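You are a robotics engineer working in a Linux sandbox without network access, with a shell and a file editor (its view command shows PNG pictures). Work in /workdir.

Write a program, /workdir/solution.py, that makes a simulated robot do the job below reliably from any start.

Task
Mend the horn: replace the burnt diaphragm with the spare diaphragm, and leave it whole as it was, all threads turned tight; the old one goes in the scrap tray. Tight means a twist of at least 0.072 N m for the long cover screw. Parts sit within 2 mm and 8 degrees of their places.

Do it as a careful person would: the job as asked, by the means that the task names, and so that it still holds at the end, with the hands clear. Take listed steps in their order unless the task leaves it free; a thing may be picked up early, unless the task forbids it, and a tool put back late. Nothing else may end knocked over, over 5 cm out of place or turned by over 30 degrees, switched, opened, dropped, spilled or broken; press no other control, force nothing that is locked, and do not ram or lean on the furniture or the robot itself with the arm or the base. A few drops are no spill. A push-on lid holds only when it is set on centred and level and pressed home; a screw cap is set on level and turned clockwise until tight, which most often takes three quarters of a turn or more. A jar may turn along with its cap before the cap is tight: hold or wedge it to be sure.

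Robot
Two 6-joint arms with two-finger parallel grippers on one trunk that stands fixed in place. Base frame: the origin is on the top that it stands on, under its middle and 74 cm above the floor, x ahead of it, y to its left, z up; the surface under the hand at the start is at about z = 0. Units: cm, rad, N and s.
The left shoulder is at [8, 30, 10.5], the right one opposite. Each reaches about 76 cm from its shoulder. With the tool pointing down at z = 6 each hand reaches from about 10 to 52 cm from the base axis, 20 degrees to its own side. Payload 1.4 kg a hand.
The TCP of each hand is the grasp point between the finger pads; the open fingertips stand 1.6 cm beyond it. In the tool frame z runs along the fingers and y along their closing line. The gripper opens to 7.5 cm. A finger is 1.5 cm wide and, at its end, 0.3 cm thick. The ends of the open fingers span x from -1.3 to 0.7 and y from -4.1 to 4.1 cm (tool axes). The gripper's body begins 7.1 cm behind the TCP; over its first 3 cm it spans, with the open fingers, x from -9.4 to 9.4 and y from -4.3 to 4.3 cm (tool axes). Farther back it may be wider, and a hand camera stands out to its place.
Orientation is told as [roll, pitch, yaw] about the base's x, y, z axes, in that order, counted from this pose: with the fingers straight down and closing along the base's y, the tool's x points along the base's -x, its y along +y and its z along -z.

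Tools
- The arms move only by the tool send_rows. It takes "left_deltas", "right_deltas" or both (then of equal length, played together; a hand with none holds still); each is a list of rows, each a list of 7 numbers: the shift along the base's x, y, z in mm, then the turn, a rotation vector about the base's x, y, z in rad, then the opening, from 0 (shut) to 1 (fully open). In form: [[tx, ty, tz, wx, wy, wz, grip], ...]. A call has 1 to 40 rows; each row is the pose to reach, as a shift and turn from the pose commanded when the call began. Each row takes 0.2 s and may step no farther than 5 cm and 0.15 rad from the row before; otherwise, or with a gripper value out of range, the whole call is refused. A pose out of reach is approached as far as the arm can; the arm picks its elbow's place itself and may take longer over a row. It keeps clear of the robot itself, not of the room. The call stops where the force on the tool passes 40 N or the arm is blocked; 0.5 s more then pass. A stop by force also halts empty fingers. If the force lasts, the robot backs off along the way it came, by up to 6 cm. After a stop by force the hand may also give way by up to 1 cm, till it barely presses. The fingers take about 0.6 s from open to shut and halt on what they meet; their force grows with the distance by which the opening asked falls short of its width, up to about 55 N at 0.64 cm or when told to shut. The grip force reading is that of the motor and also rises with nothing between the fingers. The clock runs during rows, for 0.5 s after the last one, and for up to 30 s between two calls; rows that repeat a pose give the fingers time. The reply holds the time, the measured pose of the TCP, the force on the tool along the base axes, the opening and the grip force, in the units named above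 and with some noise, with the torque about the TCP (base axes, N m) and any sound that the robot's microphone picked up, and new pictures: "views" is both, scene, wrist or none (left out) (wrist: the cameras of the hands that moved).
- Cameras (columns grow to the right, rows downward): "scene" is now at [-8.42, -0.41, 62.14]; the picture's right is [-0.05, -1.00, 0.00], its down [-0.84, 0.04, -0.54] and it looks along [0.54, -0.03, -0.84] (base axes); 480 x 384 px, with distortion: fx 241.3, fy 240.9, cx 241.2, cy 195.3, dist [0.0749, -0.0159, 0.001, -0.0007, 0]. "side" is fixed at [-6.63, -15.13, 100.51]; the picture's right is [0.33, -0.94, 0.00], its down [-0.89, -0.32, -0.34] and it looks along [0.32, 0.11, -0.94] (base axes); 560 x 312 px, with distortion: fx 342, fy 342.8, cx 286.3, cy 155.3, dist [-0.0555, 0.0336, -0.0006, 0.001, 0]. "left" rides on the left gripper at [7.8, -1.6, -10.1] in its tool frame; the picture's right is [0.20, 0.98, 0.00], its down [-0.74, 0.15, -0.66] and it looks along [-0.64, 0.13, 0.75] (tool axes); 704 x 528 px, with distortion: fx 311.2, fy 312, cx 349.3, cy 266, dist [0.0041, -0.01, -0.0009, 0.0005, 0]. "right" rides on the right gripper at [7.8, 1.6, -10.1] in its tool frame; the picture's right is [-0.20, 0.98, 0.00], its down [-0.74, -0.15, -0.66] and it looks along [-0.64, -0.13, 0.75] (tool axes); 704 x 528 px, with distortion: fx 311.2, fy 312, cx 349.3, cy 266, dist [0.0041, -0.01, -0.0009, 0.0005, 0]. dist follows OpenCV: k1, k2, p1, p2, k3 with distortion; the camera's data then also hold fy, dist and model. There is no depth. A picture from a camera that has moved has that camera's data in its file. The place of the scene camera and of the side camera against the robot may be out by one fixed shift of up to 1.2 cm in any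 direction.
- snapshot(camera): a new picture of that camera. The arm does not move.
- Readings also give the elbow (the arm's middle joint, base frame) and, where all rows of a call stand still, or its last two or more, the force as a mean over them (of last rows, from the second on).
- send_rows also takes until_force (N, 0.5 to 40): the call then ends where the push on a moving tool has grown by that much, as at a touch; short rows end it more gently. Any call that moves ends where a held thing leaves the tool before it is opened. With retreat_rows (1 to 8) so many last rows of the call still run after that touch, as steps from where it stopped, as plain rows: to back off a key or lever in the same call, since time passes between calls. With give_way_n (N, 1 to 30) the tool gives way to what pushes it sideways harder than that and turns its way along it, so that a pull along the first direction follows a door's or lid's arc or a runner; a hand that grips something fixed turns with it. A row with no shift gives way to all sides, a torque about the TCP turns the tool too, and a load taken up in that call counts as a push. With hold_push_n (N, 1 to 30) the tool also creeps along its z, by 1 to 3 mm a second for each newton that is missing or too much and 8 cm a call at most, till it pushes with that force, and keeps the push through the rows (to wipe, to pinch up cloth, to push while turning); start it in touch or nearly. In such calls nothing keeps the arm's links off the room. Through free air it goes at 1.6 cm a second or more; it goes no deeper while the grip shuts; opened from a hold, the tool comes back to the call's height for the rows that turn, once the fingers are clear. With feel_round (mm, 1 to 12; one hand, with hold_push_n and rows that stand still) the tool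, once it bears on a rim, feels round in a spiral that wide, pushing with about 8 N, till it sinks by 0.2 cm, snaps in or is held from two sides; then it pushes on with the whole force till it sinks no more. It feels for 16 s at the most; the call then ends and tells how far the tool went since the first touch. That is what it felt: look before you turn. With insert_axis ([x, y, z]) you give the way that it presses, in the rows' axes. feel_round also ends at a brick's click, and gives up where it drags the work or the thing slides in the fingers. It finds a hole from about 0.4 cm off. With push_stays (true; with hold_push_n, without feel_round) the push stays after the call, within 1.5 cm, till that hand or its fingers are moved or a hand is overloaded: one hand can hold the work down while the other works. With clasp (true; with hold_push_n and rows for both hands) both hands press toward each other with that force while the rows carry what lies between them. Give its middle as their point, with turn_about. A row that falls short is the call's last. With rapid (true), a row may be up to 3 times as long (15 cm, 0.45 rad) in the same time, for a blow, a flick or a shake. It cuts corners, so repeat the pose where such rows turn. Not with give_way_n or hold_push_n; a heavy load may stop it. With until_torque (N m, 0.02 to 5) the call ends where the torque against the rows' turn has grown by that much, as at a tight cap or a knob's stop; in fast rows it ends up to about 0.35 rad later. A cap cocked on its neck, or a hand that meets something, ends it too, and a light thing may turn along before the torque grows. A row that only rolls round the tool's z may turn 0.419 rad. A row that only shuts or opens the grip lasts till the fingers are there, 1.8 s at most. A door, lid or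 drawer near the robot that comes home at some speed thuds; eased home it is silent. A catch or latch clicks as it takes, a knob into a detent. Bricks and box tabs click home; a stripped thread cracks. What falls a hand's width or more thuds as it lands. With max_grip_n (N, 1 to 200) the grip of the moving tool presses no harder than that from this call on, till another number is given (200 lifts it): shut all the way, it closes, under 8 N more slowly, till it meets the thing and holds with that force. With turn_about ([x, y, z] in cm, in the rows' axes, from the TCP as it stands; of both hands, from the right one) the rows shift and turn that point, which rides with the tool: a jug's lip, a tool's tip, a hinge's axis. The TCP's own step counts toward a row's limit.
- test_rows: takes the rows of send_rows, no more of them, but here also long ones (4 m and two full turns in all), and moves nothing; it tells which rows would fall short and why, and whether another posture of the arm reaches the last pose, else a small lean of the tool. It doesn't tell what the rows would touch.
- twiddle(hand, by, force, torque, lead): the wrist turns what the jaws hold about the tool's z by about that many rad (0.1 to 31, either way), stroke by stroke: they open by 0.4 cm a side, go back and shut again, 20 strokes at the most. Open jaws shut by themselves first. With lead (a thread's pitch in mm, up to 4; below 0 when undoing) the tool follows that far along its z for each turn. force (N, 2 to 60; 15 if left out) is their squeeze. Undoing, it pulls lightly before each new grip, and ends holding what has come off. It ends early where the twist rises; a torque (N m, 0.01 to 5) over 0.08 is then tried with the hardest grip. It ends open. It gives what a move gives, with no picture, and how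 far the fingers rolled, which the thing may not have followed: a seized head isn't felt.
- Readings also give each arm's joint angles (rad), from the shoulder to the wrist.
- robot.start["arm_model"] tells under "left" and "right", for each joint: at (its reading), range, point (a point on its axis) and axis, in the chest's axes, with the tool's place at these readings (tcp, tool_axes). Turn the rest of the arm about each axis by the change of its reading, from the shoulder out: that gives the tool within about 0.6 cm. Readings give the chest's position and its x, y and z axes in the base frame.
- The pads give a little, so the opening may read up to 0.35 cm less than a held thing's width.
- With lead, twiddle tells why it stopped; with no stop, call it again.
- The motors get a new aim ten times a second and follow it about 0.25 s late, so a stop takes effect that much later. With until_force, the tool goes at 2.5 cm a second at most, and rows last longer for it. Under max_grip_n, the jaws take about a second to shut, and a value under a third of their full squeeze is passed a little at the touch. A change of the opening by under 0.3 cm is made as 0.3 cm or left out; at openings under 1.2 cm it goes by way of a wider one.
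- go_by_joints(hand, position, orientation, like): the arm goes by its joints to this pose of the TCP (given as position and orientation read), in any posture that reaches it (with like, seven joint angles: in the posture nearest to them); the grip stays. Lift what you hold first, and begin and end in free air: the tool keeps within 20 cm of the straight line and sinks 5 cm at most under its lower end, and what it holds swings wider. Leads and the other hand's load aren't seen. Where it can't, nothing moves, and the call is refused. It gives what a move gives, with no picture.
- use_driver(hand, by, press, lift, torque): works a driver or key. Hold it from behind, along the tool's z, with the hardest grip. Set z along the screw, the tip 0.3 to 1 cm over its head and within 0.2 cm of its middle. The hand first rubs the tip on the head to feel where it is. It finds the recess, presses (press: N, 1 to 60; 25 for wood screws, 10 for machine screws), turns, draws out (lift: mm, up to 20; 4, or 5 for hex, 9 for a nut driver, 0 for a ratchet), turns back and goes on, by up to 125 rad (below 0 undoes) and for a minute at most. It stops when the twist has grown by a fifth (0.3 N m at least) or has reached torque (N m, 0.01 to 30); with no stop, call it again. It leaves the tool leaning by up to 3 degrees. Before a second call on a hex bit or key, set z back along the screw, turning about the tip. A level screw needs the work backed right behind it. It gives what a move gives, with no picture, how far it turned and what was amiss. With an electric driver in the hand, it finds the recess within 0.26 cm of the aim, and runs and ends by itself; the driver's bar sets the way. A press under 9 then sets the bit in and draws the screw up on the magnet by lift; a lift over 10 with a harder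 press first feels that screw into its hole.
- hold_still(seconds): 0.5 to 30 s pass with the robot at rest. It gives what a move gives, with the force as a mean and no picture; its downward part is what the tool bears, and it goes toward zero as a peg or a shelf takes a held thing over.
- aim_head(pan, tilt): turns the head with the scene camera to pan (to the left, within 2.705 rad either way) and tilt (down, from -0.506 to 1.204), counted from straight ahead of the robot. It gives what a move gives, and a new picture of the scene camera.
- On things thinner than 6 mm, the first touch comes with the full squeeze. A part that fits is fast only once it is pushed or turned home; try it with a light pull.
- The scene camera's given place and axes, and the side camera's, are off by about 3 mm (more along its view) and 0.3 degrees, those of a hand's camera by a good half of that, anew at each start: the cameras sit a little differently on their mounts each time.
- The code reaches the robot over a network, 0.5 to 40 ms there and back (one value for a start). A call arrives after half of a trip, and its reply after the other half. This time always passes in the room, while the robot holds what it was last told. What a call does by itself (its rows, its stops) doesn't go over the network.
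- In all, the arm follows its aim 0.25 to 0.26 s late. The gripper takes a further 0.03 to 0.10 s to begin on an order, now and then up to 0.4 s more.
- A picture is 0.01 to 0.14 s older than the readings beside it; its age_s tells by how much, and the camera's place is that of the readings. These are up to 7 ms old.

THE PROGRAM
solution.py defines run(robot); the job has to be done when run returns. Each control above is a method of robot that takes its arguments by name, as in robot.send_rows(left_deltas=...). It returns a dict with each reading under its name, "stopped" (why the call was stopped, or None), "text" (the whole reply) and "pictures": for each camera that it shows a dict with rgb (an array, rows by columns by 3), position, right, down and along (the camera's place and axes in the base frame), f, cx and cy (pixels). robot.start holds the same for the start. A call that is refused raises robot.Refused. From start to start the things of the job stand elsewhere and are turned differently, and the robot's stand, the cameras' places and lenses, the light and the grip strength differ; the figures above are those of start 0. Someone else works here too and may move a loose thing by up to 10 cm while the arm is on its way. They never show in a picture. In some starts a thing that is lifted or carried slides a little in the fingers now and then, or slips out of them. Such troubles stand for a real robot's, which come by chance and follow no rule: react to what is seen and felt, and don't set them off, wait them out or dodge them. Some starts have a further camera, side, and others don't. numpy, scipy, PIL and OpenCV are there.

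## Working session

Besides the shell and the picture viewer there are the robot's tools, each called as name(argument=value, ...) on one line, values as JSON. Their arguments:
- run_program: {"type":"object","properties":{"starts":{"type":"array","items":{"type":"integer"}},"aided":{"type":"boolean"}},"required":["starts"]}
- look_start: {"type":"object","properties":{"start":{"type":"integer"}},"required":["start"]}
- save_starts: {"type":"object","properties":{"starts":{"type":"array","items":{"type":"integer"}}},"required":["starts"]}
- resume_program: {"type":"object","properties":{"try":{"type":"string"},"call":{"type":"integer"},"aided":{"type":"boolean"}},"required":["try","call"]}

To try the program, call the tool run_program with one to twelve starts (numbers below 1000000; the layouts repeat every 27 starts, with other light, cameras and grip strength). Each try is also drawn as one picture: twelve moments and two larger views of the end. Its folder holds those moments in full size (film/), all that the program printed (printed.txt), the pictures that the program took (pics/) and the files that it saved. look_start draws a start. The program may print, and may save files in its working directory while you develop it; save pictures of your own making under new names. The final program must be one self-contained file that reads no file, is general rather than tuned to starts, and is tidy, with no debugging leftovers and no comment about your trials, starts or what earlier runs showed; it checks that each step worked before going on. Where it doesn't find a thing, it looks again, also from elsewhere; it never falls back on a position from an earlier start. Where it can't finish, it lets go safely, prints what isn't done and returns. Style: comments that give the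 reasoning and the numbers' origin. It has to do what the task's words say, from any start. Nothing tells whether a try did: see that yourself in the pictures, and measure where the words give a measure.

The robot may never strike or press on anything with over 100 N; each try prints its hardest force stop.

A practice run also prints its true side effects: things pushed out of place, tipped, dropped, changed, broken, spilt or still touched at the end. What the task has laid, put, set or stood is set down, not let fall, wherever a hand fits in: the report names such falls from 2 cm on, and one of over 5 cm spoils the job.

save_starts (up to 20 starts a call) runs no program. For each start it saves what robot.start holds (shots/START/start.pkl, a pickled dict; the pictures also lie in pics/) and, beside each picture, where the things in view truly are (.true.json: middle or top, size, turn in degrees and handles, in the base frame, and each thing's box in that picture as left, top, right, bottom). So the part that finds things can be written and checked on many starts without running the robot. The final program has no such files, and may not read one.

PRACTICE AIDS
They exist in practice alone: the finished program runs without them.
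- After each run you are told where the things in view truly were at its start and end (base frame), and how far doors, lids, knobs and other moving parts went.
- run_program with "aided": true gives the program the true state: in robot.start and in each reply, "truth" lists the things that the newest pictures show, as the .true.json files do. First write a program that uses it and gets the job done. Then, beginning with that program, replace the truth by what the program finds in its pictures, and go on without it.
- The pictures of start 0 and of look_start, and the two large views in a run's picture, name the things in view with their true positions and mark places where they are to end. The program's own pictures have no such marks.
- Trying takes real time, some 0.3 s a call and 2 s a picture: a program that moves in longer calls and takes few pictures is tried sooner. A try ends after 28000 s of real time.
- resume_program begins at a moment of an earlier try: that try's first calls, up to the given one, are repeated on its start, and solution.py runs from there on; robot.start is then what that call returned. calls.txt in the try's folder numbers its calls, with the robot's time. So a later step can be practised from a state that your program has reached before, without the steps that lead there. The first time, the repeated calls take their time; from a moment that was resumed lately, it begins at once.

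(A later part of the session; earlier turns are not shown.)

```bash
cd /workdir; wc -l src/*; cat src/a_head.py src/c_arm.py
```

```text
   78 src/a_head.py
  482 src/b_vision.py
  430 src/c_arm.py
   65 src/d_models.py
  262 src/e_bench.py
  295 src/f_parts.py
  305 src/g_job.py
   17 src/h_run.py
 1934 total
import collections
import contextlib
import itertools

import cv2
import numpy as np
from scipy.spatial.distance import cdist


# ---------------------------------------------------------------- geometry
# Poses are 4 x 4 matrices; lengths are in cm and angles in rad throughout.

UP = np.array([0., 0., 1.])


def rot(w):
    return cv2.Rodrigues(np.array(w, float))[0]


def rotvec(R):
    sine = np.array([R[2, 1] - R[1, 2], R[0, 2] - R[2, 0], R[1, 0] - R[0, 1]]) / 2
    size = np.linalg.norm(sine)
    angle = np.arctan2(size, (np.trace(R) - 1) / 2)
    return sine * angle / max(size, 1e-12) if angle < 3 else cv2.Rodrigues(np.array(R))[0].ravel()


def frame(R=np.eye(3), p=(0, 0, 0)):
    T = np.eye(4)
    T[:3, :3], T[:3, 3] = R, p
    return T


def shift(x=0., y=0., z=0.):
    return frame(p=(x, y, z))


def upright(p, yaw=0.):
    return frame(rot(yaw * UP), p)


def inv(T):
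    return frame(T[:3, :3].T, -T[:3, :3].T @ T[:3, 3])


def apply(T, points):
    return np.asarray(points, float) @ T[:3, :3].T + T[:3, 3]


def nudge(T, d):
    """T shifted by d[:3] and turned by d[3:], both in its own axes."""
    return T @ frame(rot(d[3:]), d[:3])


def gap(A, B):
    """The nudge that takes A to B."""
    D = inv(A) @ B
    return np.r_[D[:3, 3], rotvec(D[:3, :3])]


def blend(A, B, share):
    return nudge(A, share * gap(A, B))


def yaw_of(T):
    return np.arctan2(T[1, 0], T[0, 0])


def heading_of(hand):
    return np.arctan2(-hand[0, 1], hand[1, 1])


def wrap(angle):
    return (angle + np.pi) % (2 * np.pi) - np.pi


def hand_pose(p, heading, tilt):
    """TCP at p, closing line level, fingers leaning by tilt from straight down toward heading."""
    return frame(rot(heading * UP) @ rot([0, -tilt, 0]) @ np.diag([-1., 1., -1.]), p)


# ---------------------------------------------------------------- what is known of the arms and things

class GiveUp(Exception):
    """A step that can't be finished."""


class Dropped(GiveUp):
    """A held thing has left the fingers."""


class HeldDown(GiveUp):
    """The cover doesn't come up because a screw is in its thread."""


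class Belief:
    """One Kalman filter over the errors of both arms' readings and the poses of the things."""

    def __init__(self):
        self.members, self.cov = [], np.zeros((0, 0))

    def join(self, member, spread):
        """Take in a member with independent errors of that spread; gives its place in the filter."""
        place = slice(len(self.cov), len(self.cov) + len(spread))
        self.cov = np.pad(self.cov, (0, len(spread)))
        self.cov[place, place] = np.diag(np.square(spread))
        self.members.append(member)
        return place

    def update(self, G, doubt, step, doubt_after):
        """Take in a fit that moved the six numbers G @ errors by step and narrowed their doubt."""
        gain = self.cov @ G.T @ np.linalg.inv(doubt)
        self.cov -= gain @ (doubt - doubt_after) @ gain.T
        self.cov = (self.cov + self.cov.T) / 2
        change = gain @ step
        for member in self.members:
            member.correct(change[member.place])


def carried(A, B):
    """The matrix that turns a nudge of pose A into that of a pose B which rides on it."""
    D = inv(B) @ A
    R = D[:3, :3]
    return np.block([[R, np.cross(D[:3, 3], R.T).T], [np.zeros((3, 3)), R]])


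class Thing:
    """A thing with its model. It stands in the room, or rides on a holder: a hand or another thing."""

    def __init__(self, belief, name, solids):
        self.belief, self.name, self.solids = belief, name, solids
        self.corners = np.vstack([solid.corners() for solid in solids])
        self.holder, self.local = None, None
        self.place = belief.join(self, np.zeros(6))

    @property
    def pose(self):
        return self.local if self.holder is None else self.holder.pose @ self.local

    @property
    def found(self):
        return self.local is not None and getattr(self.holder, 'found', True)

    def correct(self, change):
        if self.local is not None:
            self.local = nudge(self.local, change)

    def slopes(self):
        """The nudge of its pose for each error in the filter."""
        G = np.zeros((6, len(self.belief.cov)))
        G[:, self.place] = np.eye(6)
        return G if self.holder is None else G + carried(self.holder.pose, self.pose) @ self.holder.slopes()

    def put(self, pose, spread, holder=None):
        """Forget what was known: it is within spread of pose, in its holder's axes if it has one."""
        self.holder, self.local = holder, pose
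        self.belief.cov[self.place], self.belief.cov[:, self.place] = 0, 0
        self.loosen(spread)

    def hand_to(self, holder):
        """From now on it rides on holder (None: it stands), from where it is believed to be."""
        pose, G = self.pose, self.slopes()
        if holder is not None:
            G = G - carried(holder.pose, pose) @ holder.slopes()
        F = np.eye(len(self.belief.cov))
        F[self.place] = G
        self.belief.cov = F @ self.belief.cov @ F.T
        self.holder, self.local = holder, pose if holder is None else inv(holder.pose) @ pose

    def loosen(self, spread, axes=None):
        """Allow for a move of that spread, in its own axes or in those of the pose axes."""
        turned = np.eye(6) if axes is None else carried(axes, self.pose)
        self.belief.cov[self.place, self.place] += turned * np.square(spread) @ turned.T


# ---------------------------------------------------------------- the arms

SHOULDER = np.eye(6)[1]
PINCH = np.array([0, 0, 1.2])       # the middle of the finger pads in the tool's axes
WRIST = np.array([-4.4, 0, -16.6])  # where the last two joints' axes meet


def hand_spheres(mirror, width, tips):
    """Spheres (x, y, z, radius in the tool's axes) that fill fingers, body, camera and wrist."""
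    spheres = [(x, y, -8.7, 1.7) for x in (-7.8, -5.4, -3, -.8) for y in (-2.8, 0, 2.8)]
    spheres += [(7.8, 1.6 * mirror, -10.1, 3), (3.5, 0, -12, 2.5), (-4.4, 0, -12.5, 4.5), (-4.4, 0, -17, 5.5)]
    for z in (1.6, -.6, -2.6, -4.6, -6.4)[0 if tips else 1:]:
        # A finger is a wedge that widens by 0.93 cm and thickens by 0.27 cm for each cm from its tip.
        back, radius = -.8 - .93 * (1.8 - z), .15 + .135 * (1.8 - z)
        spheres += [(x, side * (width / 2 + radius), z, radius) for side in (-1, 1)
                    for x in np.linspace(back + radius, .7 - radius, int(-back / 2) + 2)]
    return np.array(spheres)


class Arm:
    """One arm: where its hand truly is, and how to get it to a pose in spite of its soft joints."""

    # A joint moves only once its aim leads it by about this much (measured in small steps).
    PLAY = np.array([6.5, 13, 12, 7, 5, 5]) * 1e-3
    # No weight rests on the first joint's gear, so the arm trails that motor by this much (seen by camera).
    BACKLASH = .0025
    # Stiffness in N cm / rad, from how far each joint gives under the driver's weight.
    STIFFNESS = np.array([80, 80, 80, 10, 10, 10]) * 100.
    COUNT = .0015       # a turn below this can't be told from none

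    def __init__(self, robot, belief, side):
        self.robot, self.belief, self.side = robot, belief, side
        self.mirror = 1 if side == 'right' else -1
        model = robot.start['arm_model'][side]
        chest = frame(np.array(robot.start['chest axes']).T, robot.start['chest position'])
        self.joints = [k for k, axis in enumerate(model['axis']) if any(axis)]
        self.zero, self.limits, points, axes = (np.array(model[k], float)[self.joints]
                                                for k in ('at', 'range', 'point', 'axis'))
        self.points = apply(chest, points)
        self.axes = axes @ chest[:3, :3].T / np.linalg.norm(axes, axis=1, keepdims=True)
        u, _, vt = np.linalg.svd(np.array(model['tool_axes'], float).T)
        self.home = chest @ frame(u @ vt, model['tcp'])
        # Each joint truly stands at its reading + an offset + a share of its travel + a give under load
        # + a share of its backlash.
        self.errors = np.zeros(24)
        self.place = belief.join(self, np.r_[[.015, .025, .025, .045, .045, .045], [.02] * 6, [5e-5] * 6, [.4] * 6])
        self.forces = {}        # name: (point in the tool's axes, force of the hand on it in the base's axes)
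        self.held, self.held_width = None, 0.
        self.q, self.slack, self.trim = self.zero, np.zeros(6), np.zeros(6)
        self.read(robot.start)
        self.opening, self.aim = min(1., self.width / 7.5), self.q + self.slack
        view = View(robot.start['pictures'][side])
        self.mount = fit_mount(view, inv(self.chain(self.q)[0]) @ view.pose, self.mirror, self.width)

    def read(self, reply, aims=()):
        # The joints read in steps of 0.1 degree; the pose, read to 0.1 mm and 1 mrad, refines them.
        q = np.array(reply[self.side + '_joint angles'])[self.joints]
        roll, pitch, yaw = reply[self.side + '_orientation']
        turn = rot(yaw * UP) @ rot([0, pitch, 0]) @ rot([roll, 0, 0]) @ np.diag([-1., 1., -1.])
        T, J = self.chain(q)
        weight = np.r_[[.006] * 3, [.0004] * 3] ** -2
        miss = gap(T, frame(turn, reply[self.side + '_position']))
        q = q + np.linalg.solve(J.T * weight @ J + np.eye(6) / .0006 ** 2, J.T * weight @ miss)
        # The aims on the way here tell on which side of the backlash the arm was left.
        swing, before = self.q[0], self.slack[0]
        for aim in aims:
            swing = np.clip(swing, *(aim[0] - self.trim[0] + self.PLAY[0] * np.array([-1, 1])))
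        self.slack[0] = np.clip(q[0] - swing, -self.BACKLASH, self.BACKLASH)
        q = q - self.slack
        # What the error model leaves out grows with the way travelled.
        self.loosen(.004 * np.sqrt(abs(q - self.q)) + .15 * abs(self.slack[0] - before) * np.eye(6)[0])
        self.q, self.width, self.reply = q, reply[self.side + '_gripper_width'], reply

    def correct(self, change):
        self.errors += change

    def loosen(self, spread):
        """Allow for a change of that spread in the joints' offsets."""
        offsets = self.place.start + np.arange(6)
        self.belief.cov[offsets, offsets] += np.square(spread)

    def links(self, q):
        """The tool's pose at joint angles q, and a point and the axis of each joint."""
        T, points, axes = np.eye(4), [], []
        for point, axis, turn in zip(self.points, self.axes, q - self.zero):
            points.append(apply(T, point))
            axes.append(T[:3, :3] @ axis)
            R = rot(axis * turn)
            T = T @ frame(R, point - R @ point)
        return T @ self.home, np.array(points), np.array(axes)

    def chain(self, q):
        """The tool's pose at joint angles q, and its nudge for each joint's turn."""
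        T, points, axes = self.links(q)
        return T, np.vstack([(np.cross(axes, T[:3, 3] - points) @ T[:3, :3]).T, (axes @ T[:3, :3]).T])

    def torques(self, q):
        if not self.forces:
            return np.zeros(6)
        T, J = self.chain(q)
        local = [(point, T[:3, :3].T @ force) for point, force in self.forces.values()]
        return J.T @ sum(np.r_[force, np.cross(point, force)] for point, force in local)

    def terms(self, q):
        return np.array([np.ones(6), q - self.zero, self.torques(q), self.slack])

    def angles(self, q):
        return q + (self.errors.reshape(4, 6) * self.terms(q)).sum(0)

    def truly(self, q):
        return self.chain(self.angles(q))

    @property
    def pose(self):
        return self.truly(self.q)[0]

    def slopes(self):
        G = np.zeros((6, len(self.belief.cov)))
        J = self.truly(self.q)[1]
        G[:, self.place] = np.hstack([J * term for term in self.terms(self.q)])
        return G

    def solve(self, goal, q=None):
        """The readings at which the hand truly is at goal, or None if it is out of reach."""
        q = self.q if q is None else q
        weight = np.r_[1, 1, 1, 20, 20, 20]
        for _ in range(12):
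            T, J = self.truly(q)
            miss, J = gap(T, goal) * weight, J * weight[:, None]
            if np.linalg.norm(miss) < .003:
                return q
            step = np.linalg.solve(J.T @ J + .05 * np.eye(6), J.T @ miss)
            # 0.05 rad short of the limits leaves room for the aim to lead the joint.
            q = np.clip(q + step / max(1, abs(step).max() / .5), self.limits[:, 0] + .05, self.limits[:, 1] - .05)
        return None

    def bearing(self, point):
        """The heading from the arm's foot to a point."""
        return np.arctan2(point[1] - self.points[0, 1], point[0] - self.points[0, 0])

    def folded(self, bearing):
        """Readings with the hand 18 cm out and 28 cm up, leaning by 45 degrees: above all on the table."""
        return np.array([bearing * self.mirror, -.68, 1.75, 1.29, np.pi / 2, 0])

    def reach(self, goal):
        """Like solve, but whatever the arm's present posture.

        The first guess is in closed form, from the arm model's build: the shoulder lies 2 cm ahead of
        the foot, three links of 26.4, 25.2 and 7.4 cm swing in one plane, and they end in the wrist.
        """
        wrist = apply(goal, WRIST)
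        bearing = self.bearing(wrist)
        R = rot(-bearing * UP) @ goal[:3, :3] * [-1, 1, -1]
        pitch, roll, spin = np.arctan2(R[0, 2], R[2, 2]), np.arcsin(R[1, 2].clip(-1, 1)), np.arctan2(R[1, 0], R[1, 1])
        out = np.linalg.norm((wrist - self.points[0])[:2]) - 2 + 7.4 * np.sin(pitch)
        up = wrist[2] - self.points[1, 2] + 7.4 * np.cos(pitch)
        cosine = (out ** 2 + up ** 2 - 26.4 ** 2 - 25.2 ** 2) / (2 * 26.4 * 25.2)
        bend = np.arccos(np.clip(cosine, -1, .99))
        shoulder = np.arctan2(out, up) - np.arctan2(25.2 * np.sin(bend), 26.4 + 25.2 * np.cos(bend))
        q = np.array([bearing * self.mirror, shoulder, bend + .24, np.pi + pitch - shoulder - bend - .24,
                      np.pi / 2 + roll * self.mirror, -spin * self.mirror])
        if cosine > 1.05 or (q < self.limits[:, 0] - .05).any() or (q > self.limits[:, 1] + .05).any():
            return None
        return self.solve(goal, q)

    def spheres(self, q, hand, upper_arm=False):
        """The spheres of hand, and spheres along the arm, in the base's axes."""
        T, joints, _ = self.links(self.angles(q))
        arm = [np.linspace(joints[k], joints[k + 1], 7) for k in ((1, 2) if upper_arm else (2,))]
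        return np.vstack([np.c_[apply(T, hand[:, :3]), hand[:, 3]], np.c_[np.vstack(arm), [5.] * 7 * len(arm)]])

    def hand(self, load=True):
        spheres = hand_spheres(self.mirror, self.width, True)
        if self.held and load:
            corners = apply(self.held.local, self.held.corners)
            spheres = np.vstack([spheres, np.c_[corners, np.zeros(len(corners))]])
        return spheres

    def strain(self, q):
        return self.torques(q) / self.STIFFNESS

    def rows(self, start, stop, pace):
        """The number of even steps from start to stop in each of which the hand shifts and turns by less than pace."""
        speeds = np.array([self.chain(at)[1] @ (stop - start) for at in np.linspace(start, stop, 3)])
        return int((np.linalg.norm(speeds.reshape(3, 2, 3), axis=2) / pace).max()) + 1

    def deltas(self, aims):
        """Joint aims as the robot's rows."""
        base = self.chain(self.aim)[0]
        rows = [[*10 * (T[:3, 3] - base[:3, 3]), *rotvec(T[:3, :3] @ base[:3, :3].T), self.opening]
                for T, _ in map(self.chain, aims)]
        return {self.side + '_deltas': np.array(rows).tolist()}

    def permits(self, goal):
        """Whether the robot's guard against meeting itself lets the hand come down to goal."""
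        aims = [self.reach(shift(z=rise) @ goal) for rise in (4, 0)]
        return all(aim is not None for aim in aims) and 'short' not in self.robot.test_rows(**self.deltas(aims))['text']

    def send(self, aims, **options):
        """Play rows through these joint aims. False if the robot cut the move short."""
        # A row may step 5 cm and 0.15 rad at most, so longer steps are split.
        aims = [aim for a, b in zip([self.aim, *aims], aims)
                for aim in np.linspace(a, b, self.rows(a, b, (4.5, .135)) + 1)[1:]]
        for first in range(0, len(aims), 40):
            some = aims[first:first + 40]
            reply = self.robot.send_rows(**self.deltas(some), **options)
            self.read(reply, [] if reply['stopped'] else some)
            self.aim = self.q + self.slack if reply['stopped'] else some[-1]
            if self.held and self.width < self.held_width - .8:
                raise Dropped(f'the {self.held.name} slipped out of the {self.side} hand')
            if self.reply['stopped']:
                return False
            if 'out of reach' in self.reply['text'] and abs(self.lead()).max() > .03:
                self.aim = self.rest()
                return False
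        return True

    def lead(self):
        return self.aim - self.q - self.trim - self.strain(self.q)

    def rest(self):
        """The aim that pulls on no joint, so that none slips."""
        return self.aim - self.lead() + self.slack

    def follow(self, route):
        """Lead the joints through route, each aim ahead by the play in the joint's direction."""
        aims, lead, last, run = [], np.clip(self.lead(), -self.PLAY, self.PLAY), self.q, np.zeros(6)
        for q in route:
            step = np.where(abs(q - last) > self.COUNT / 2, q - last, 0)
            run = np.where(step * run < 0, 0, run) + step
            lead, last = np.where(step, np.sign(step) * self.PLAY, lead), last + step
            aims.append(last + lead + self.trim + self.strain(q))
        if not self.send(aims):
            return False
        # A joint that has run freely should trail its aim by just the play; what is left over is an offset.
        excess = np.clip(self.lead() - np.sign(run) * self.PLAY, -self.PLAY, self.PLAY)
        self.trim += .3 * excess * (abs(run) > 10 * self.COUNT)
        return True

    def glide(self, stops, pace=2.5):
        """Move through these readings, the hand pace cm a row at most."""
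        route, q = [], self.q
        for stop in stops:
            rows = self.rows(q, stop, (pace, .04 * pace))
            # The first row is split as it also takes up the play, the last so that the joints catch up.
            steps = [.4, *range(1, rows), *(rows - np.array([.4, .15, .04, 0]))]
            route += [q + (stop - q) * step / rows for step in steps]
            q = stop
        return self.follow(route)

    def go(self, goal, pace=1.5):
        """A short move to a pose."""
        stop = self.solve(goal)
        if stop is None:
            raise GiveUp(f'the {self.side} hand can not reach {goal[:3, 3].round(1)}')
        return self.glide([stop], pace)

    def settle(self, goal, within, turn, point=PINCH, tries=10):
        """Correct till a point (tool axes) is within those bounds (base axes) of its place at goal.

        Each joint that is moved lands a reading step or two off, and more if it has to turn back,
        so of all sets of joints the one is moved that promises the smallest miss.
        """
        scale, drag = 1 / np.r_[within, [turn] * 3], 0
        for attempt in range(tries + 1):
            T, J = self.truly(self.q)
            turned = np.kron(np.eye(2), T[:3, :3]) * scale[:, None]
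            J = turned @ carried(T, T @ shift(*point)) @ J
            miss = turned @ gap(T @ shift(*point), goal @ shift(*point))
            if abs(miss).max() < 1 or attempt == tries:
                return abs(miss).max() < 1
            lead, options = self.lead() - drag, []
            for chosen in list(itertools.product((0, 1), repeat=6))[1:]:
                A = J * chosen
                step = np.linalg.solve(A.T @ A + np.eye(6) / .03 ** 2, A.T @ miss)
                slack = abs(np.sign(step) * self.PLAY - lead)
                scatter = (A ** 2).sum(0) @ (.5 * self.COUNT + .06 * slack) ** 2
                options.append((np.sum((miss - A @ step) ** 2) + scatter, chosen, step))
            _, chosen, step = min(options)
            eased, before = np.clip(lead, -.6 * self.PLAY, .6 * self.PLAY), self.q
            self.send([self.aim - lead + np.where(chosen, .85 * step + np.sign(step) * self.PLAY, eased)] * 2)
            # A joint that stuck, or trails by more than the play, is led by that much more next time.
            lead, way = self.lead() - drag, np.sign(self.q - before) * (abs(self.q - before) > 1.5 * self.COUNT) * chosen
            excess = np.where(way, .5 * (lead - way * self.PLAY), lead - np.clip(lead, -self.PLAY, self.PLAY))
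            drag += np.clip(excess, -self.PLAY, self.PLAY)

    def lever(self, q, point):
        """How far a point (tool axes) rises for each rad of the shoulder."""
        T, J = self.truly(q)
        return T[2, :3] @ (carried(T, T @ shift(*point)) @ J)[:3, 1]

    def above(self, goal, rise, point=PINCH):
        """The pose from which a dip of that much ends at goal."""
        q = self.reach(goal)
        return shift(z=rise) @ goal if q is None else self.truly(q + SHOULDER * rise / self.lever(q, point))[0]

    def dip(self, rise, point=PINCH):
        """Raise or lower a point (tool axes) by the shoulder alone; gives how far it fell short.

        The shoulder is about level with the work, so this is a nearly plumb move, and as the other
        joints stay at rest it has none of their sideways scatter. It pushes with some 5 N at most.
        """
        lever = self.lever(self.q, point)
        goal, way = self.q[1] + rise / lever, np.sign(rise / lever)
        aim = self.rest() + SHOULDER * way * self.PLAY[1]
        for share in (max(.5, 1 - .5 / max(abs(rise), .01)), .7, 1):
            turn = share * (goal - self.q[1])
            if turn * way < self.COUNT / 2:
                break
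            rows = np.linspace(0, turn, int(abs(turn * lever) / .4) + 2)[1:]
            if not self.send([aim + SHOULDER * row for row in [*rows, rows[-1]]]) or way * self.lead()[1] > .035:
                break
            aim = np.where(SHOULDER, self.aim, self.rest())
        return (goal - self.q[1]) * way * abs(lever)

    def grip(self, width, **options):
        self.opening = float(np.clip(width / 7.5, 0, 1))
        # Under a force limit the fingers may still be on their way when a call ends.
        for _ in range(5):
            before = self.width
            self.send([self.rest()] * 3, **options)
            if min(abs(self.width - width), abs(self.width - before)) < .15:
                break

    def let_go(self, width):
        self.held, self.forces = None, {}
        self.grip(width)

    def view(self):
        self.send([self.aim], views='wrist')
        view = View(self.reply['pictures'][self.side])
        hide_gripper(view, self.mount, self.mirror, self.width)
        view.pose = self.pose @ self.mount
        return view
```

```bash
cd /workdir; cat src/g_job.py src/h_run.py
```

```text
# ---------------------------------------------------------------- the driver and the job

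# The hand holds the driver upright by its body, leaning by 45 degrees so as to reach high enough.
HOLD = hand_pose([.7, 0, 16.4], 0, np.pi / 4)
WEIGHT = 3.1                # of the driver, from the wrist's force reading
TIGHT, LOOSE = 10.7, 11.1   # the height of a screw's head in either state
RECESS = .3                 # how far the tip sinks into a head


class Job(Fitter):
    """The steps of the repair. The right hand works the driver while the left hand's camera watches."""

    def upright_at(self, tip, yaw):
        """The right hand's pose that has the driver upright with its tip there."""
        return upright(tip, yaw) @ inv(self.driver.local)

    def holster_yaw(self, height):
        """The driver's turn with its tip at that height in the block: up high the hand can't turn far."""
        bearing = self.right.bearing(self.hole())
        swing = wrap(yaw_of(self.block.pose @ self.stood) - bearing)
        return bearing + np.interp(height, (1, 7), (swing, np.clip(swing, -.35, .35)))

    def hole(self):
        return apply(self.block.pose, STAND)

    def take_driver(self):
        arm, driver = self.right, self.driver
        for _ in range(3):
            self.inspect(self.block, arm)
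            self.travel(arm, driver.pose @ shift(x=-9) @ HOLD)
            for back in (4, 0, None):
                if driver not in self.see(arm, self.block, driver):
                    break
                if back is not None:
                    arm.go(driver.pose @ shift(x=-back) @ HOLD)
            else:
                arm.settle(driver.pose @ HOLD, (.15, .15, .15), .02)
                arm.grip(0, max_grip_n=200)
                if abs(arm.width - 4.16) < .3:
                    break
                arm.grip(7.5)
            arm.go(driver.pose @ shift(x=-9) @ HOLD)
        else:
            raise GiveUp('the driver could not be gripped')
        self.stood = driver.local
        self.take(arm, driver)
        self.see(arm, driver, self.block)
        place = driver.pose[:2, 3]
        arm.forces['weight'] = (apply(driver.local, 15.5 * UP), WEIGHT * UP)
        for height in (2, 4, 6.3, 9.5):
            arm.go(self.upright_at([*place, height], self.holster_yaw(height)), pace=1)
            if height == 6.3:
                self.mouth = arm.q, driver.local, self.block.pose
        self.see(arm, driver)

    def over_screw(self, k, height, offset=(0, 0)):
        tip = apply(self.horn.pose, [*BOLTS[k] + offset, height])
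        return self.upright_at(tip, self.right.bearing(tip))

    def tip_from(self, k):
        """Where the driver's tip is: sideways from screw k, and over the table."""
        return apply(inv(self.horn.pose), self.driver.pose[:3, 3]) - [*BOLTS[k], 0]

    def watchpoints(self, k):
        """Two readings of the left arm, the nearer first, that show screw k from well apart."""
        middle, points = apply(self.horn.pose, [*BOLTS[k] / 2, 0]), []
        for swings in ((.35, .2, 0), (-.7, -.55, -.4)):
            for back, swing in itertools.product((14, 17), swings):
                q = self.left.reach(upright(middle, self.left.bearing(middle) + swing) @ hand_pose([-back, 0, 17], 0, np.pi / 4))
                if q is not None and self.room(self.left, [q])[0] > 3:
                    points.append(q)
                    break
        return sorted(points, key=lambda q: abs(q - self.left.q).max())

    def watch(self):
        """Refine the horn's and the driver's poses by the left hand's camera; False if either is missed."""
        view = self.picture(self.left)
        return self.fit(view, self.left, self.horn) and self.fit(view, self.left, self.driver)

    def press(self, anchor, *forces):
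        """Bear down with each force in turn, by aims that lead the readings anchor by the joints' give."""
        arm, aims = self.right, []
        for force in forces:
            arm.forces['press'] = (self.driver.local[:3, 3], -force * UP)
            aims.append(anchor + arm.trim + arm.strain(anchor))
        arm.send(aims)
        # The friction takes a varying part of the force, and so the give varies.
        arm.loosen(.0015)

    def aim_driver(self, k, height, offset):
        """Bring the tip to that height over screw k; False if the horn or the driver isn't seen."""
        arm = self.right
        self.travel(arm, self.over_screw(k, 12.8))
        self.driver.loosen([.1, .02, .1, .003, .015, .003], arm.pose @ shift(*PINCH))
        self.see(arm, self.driver)
        for number, q in enumerate(self.watchpoints(k)):
            self.travel(self.left, q)
            if not self.watch():
                return False
            if number == 0:
                arm.go(self.over_screw(k, height + .2, offset), pace=.8)
        for _ in range(3):
            arm.settle(self.over_screw(k, height, offset), (.05, .05, .25), .025, self.driver.local[:3, 3])
            if not self.watch():
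                return False
            if np.linalg.norm(self.tip_from(k)[:2] - offset) < .08:
                break
        return True

    def on_screw(self, k, low, high):
        """Whether the tip is seen in the recess of screw k with its head between those heights."""
        return self.watch() and np.linalg.norm(self.tip_from(k)[:2]) < .25 and low < self.tip_from(k)[2] + RECESS < high

    def run_motor(self, anchor, forces):
        """Bear down till the clutch clicks; True if it did, None if the tip slipped off."""
        start = self.driver.pose[:3, 3]
        for force in forces:
            self.press(anchor, force, force)
            if 'click' in self.right.reply['text']:
                return True
            if np.linalg.norm((self.driver.pose[:3, 3] - start) * [1, 1, .5]) > .8:
                return None
        return False

    def run_driver(self, k, top, tighten):
        """Sink the tip into screw k, whose head is no higher than top, and run the motor; True if it has done."""
        arm, tip = self.right, self.driver.local[:3, 3]
        arm.dip(TIGHT - RECESS - .05 - self.tip_from(k)[2], tip)
        anchor, done = arm.q, False
        self.press(anchor, 2, 4, 4)
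        if self.on_screw(k, 0, top + RECESS / 2):
            # The motor starts at about 8 N and needs some 4 s for the screw's 4 mm of thread. Going in,
            # the screw draws away from the tip, and the harder push also keeps the horn from turning along.
            clicked = self.run_motor(anchor, (7, 10, 13, *([17] * 12 if tighten else [15] * 5)))
            if clicked:
                # The clutch lets go at about 0.2 N m. That twist stays in the wrist and would jam the tip.
                anchor = anchor + 1.6 * (arm.q - anchor) * [0, 0, 0, 0, 1, 1]
            self.press(anchor, 13, 10, 7, 5, 5)
            head = TIGHT if tighten else LOOSE
            done = clicked is tighten and self.on_screw(k, head - .2, head + .2)
        self.press(anchor, 3, 0, 0)
        for _ in range(3):
            if arm.dip(12.3 - self.tip_from(k)[2], tip) < .7:
                break
            self.press(arm.q, -1, -2, 0, 0)
        return done

    def drive(self, k, tighten):
        """Run screw k in till it is tight, or out till it is free."""
        top = LOOSE if tighten else TIGHT
        for offset in ((0, 0), (0, 0), (.12, 0), (-.06, .1), (-.06, -.1), (0, 0)):
            if not self.aim_driver(k, LOOSE + .35, offset):
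                self.park_driver()
                self.inspect(self.horn, self.left)
            elif self.run_driver(k, top, tighten):
                return
            else:
                top = LOOSE
        raise GiveUp(f'screw {k + 1} could not be turned')

    def drive_all(self, tighten):
        self.inspect(self.horn, self.left)
        self.travel(self.left, self.watchpoints(0)[0])
        for k in (2, 0, 1):
            self.drive(k, tighten)
        self.park_driver()

    def park_driver(self):
        self.travel(self.right, self.upright_at([25, -33, 14], -.15))

    def drives_in(self):
        """Whether the way bar's green end is pushed in, which leaves the red end standing out."""
        view = self.picture(self.right)
        label, shares = labels(view), []
        for colour, side in (('green', 1), ('red', -1)):
            end = [[-.4, side * y, BAR + z] for y in (2.35, 2.55, 2.75) for z in (-.25, 0, .25)]
            u, v = view.pixel(apply(inv(view.pose) @ self.driver.pose, end)).round().astype(int).T
            shares.append(np.mean(label[v.clip(0, len(label) - 1), u] == list(MATERIALS).index(colour)))
        return shares[1] > shares[0]

    def reverse_driver(self):
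        """Push the way bar's green end in with the shut fingers of the left hand."""
        left, driver = self.left, self.driver

        def poke(y):
            return driver.pose @ hand_pose([0, y, BAR - .1], -np.pi / 2, 1.3) @ shift(z=-1.9)

        # Here, above everything on the table, the bar points at the left arm and both arms have room.
        self.stand_back(left)
        self.travel(self.right, self.upright_at([26, -14, 15], .45))
        for _ in range(4):
            self.see(self.right, driver)
            if self.drives_in():
                break
            self.travel(left, poke(12))
            left.grip(7.5)
            self.see(left, driver)
            left.grip(0, max_grip_n=20)
            left.go(poke(5))
            self.see(left, driver)
            left.settle(poke(4), (.15, .15, .15), .04, 1.9 * UP)
            # The soft arms give by about 2 cm before the bar snaps over.
            away = poke(12)
            for pose in [poke(y) for y in np.arange(3.2, -.5, -.6)]:
                left.go(pose, pace=.5)
                if 'click' in left.reply['text']:
                    break
            left.go(away)
            left.trim[:] = 0
        else:
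            raise GiveUp('the driver could not be set to drive in')
        left.grip(7.5)
        self.park_driver()

    def return_driver(self):
        """Stand the driver in its hole again, feeling for the hole with the tip."""
        arm, driver = self.right, self.driver
        self.inspect(self.block, arm)
        self.see(arm, driver)
        # Going back to the readings at which the tip left the hole cancels the arm's errors.
        q, local, block = self.mouth
        moved = np.linalg.norm(self.hole() - apply(block, STAND)) > 1
        place = (self.hole() if moved else apply(arm.truly(q)[0], local[:3, 3]))[:2]
        self.travel(arm, self.upright_at([*place, 9.5], self.holster_yaw(9.5)))
        # The hole takes a tip that is 3 mm off, so tries 4 mm apart leave no gaps.
        offsets = [(0, 0)] + [(r * np.cos(a), r * np.sin(a)) for r, n in ((.4, 6), (.8, 12))
                              for a in np.linspace(0, 2 * np.pi, n, endpoint=False)]
        for offset in offsets:
            tip = driver.local[:3, 3]
            arm.settle(arm.above(self.upright_at([*place + offset, 6.8], self.holster_yaw(7)), .9, tip), (.1, .1, .25), .025, tip)
            arm.dip(5.6 - driver.pose[2, 3], tip)
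            if driver.pose[2, 3] < 6.2:
                break
            arm.dip(7.8 - driver.pose[2, 3], tip)
        else:
            raise GiveUp('the hole in the tool block was not found')
        place = driver.pose[:2, 3]
        for height in (4, 2.3, 1):
            arm.go(self.upright_at([*place, height], self.holster_yaw(height)), pace=.8)
        arm.dip(STAND[2] - .15 - driver.pose[2, 3], tip)
        if driver.pose[2, 3] > 2:
            raise GiveUp('the driver does not go down into its hole')
        away = driver.pose @ shift(x=-9) @ HOLD
        driver.hand_to(self.block)
        arm.let_go(7.5)
        arm.go(away)

    def open_horn(self):
        for part in (self.ring, self.burnt):
            part.put(shift(z=PARTS[part.name].seat), [.1, .1, .02, .003, .003, .03], self.horn)
        try:
            self.persist(self.cover, self.park_part)
        except HeldDown:
            self.drive_all(False)
            self.persist(self.cover, self.park_part)

    def close_horn(self):
        # Only in its place do the screws drop into their threads, so a cover that they hold needs no second try.
        with contextlib.suppress(HeldDown):
            self.persist(self.cover, self.install)

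    def put_down(self, arm):
        """Lay what a hand holds on a free spot of the table; the driver is laid on its side."""
        thing = arm.held
        rest = frame(rot([0, 1.5, 0]), 2.5 * UP) @ shift(z=-16) if thing is self.driver else np.eye(4)
        for spot, turn in itertools.product(self.spots(self.ring), (0, .8, -.8, 1.5, -1.5)):
            place = upright(spot, arm.bearing(spot) - heading_of(inv(thing.local)) + turn) @ rest
            q = arm.reach(shift(z=3) @ place @ inv(thing.local))
            if q is not None and self.room(arm, [q])[0] > 2:
                self.travel(arm, q)
                arm.dip(-3.3)
                break
        thing.hand_to(None)
        arm.let_go(7.5)
        arm.dip(5)

    def free_hand(self, arm):
        if arm.held is self.driver:
            with contextlib.suppress(GiveUp):
                self.return_driver()
        if arm.held:
            self.put_down(arm)

    def clear_hands(self):
        for arm in self.arms:
            self.travel(arm, arm.folded(0))

    def steps(self):
        return [
            ('find the things', self.survey),
            ('lay the spare diaphragm ready', lambda: self.persist(self.spare, self.make_ready)),
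            ('take the driver', self.take_driver),
            ('undo the cover screws', lambda: self.drive_all(False)),
            ('take off the cover', self.open_horn),
            ('take out the ring', lambda: self.persist(self.ring, self.park_part)),
            ('lay the burnt diaphragm in the scrap tray', lambda: self.persist(self.burnt, self.scrap)),
            ('put in the spare diaphragm', lambda: self.persist(self.spare, self.install)),
            ('put in the ring', lambda: self.persist(self.ring, self.install)),
            ('put on the cover', self.close_horn),
            ('set the driver to drive in', self.reverse_driver),
            ('tighten the cover screws', lambda: self.drive_all(True)),
            ('put the driver back', self.return_driver),
            ('take the hands away', self.clear_hands)]


def run(robot):
    job = Job(robot)
    steps = job.steps()
    for number, (_, step) in enumerate(steps):
        try:
            step()
        except (GiveUp, robot.Refused) as trouble:
            print(f'Stopped: {trouble}. Not done:', '; '.join(name for name, _ in steps[number:]))
            break
    else:
        return
    for arm in job.arms:
        with contextlib.suppress(GiveUp, robot.Refused):
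            job.free_hand(arm)
            job.travel(arm, arm.folded(0))
```

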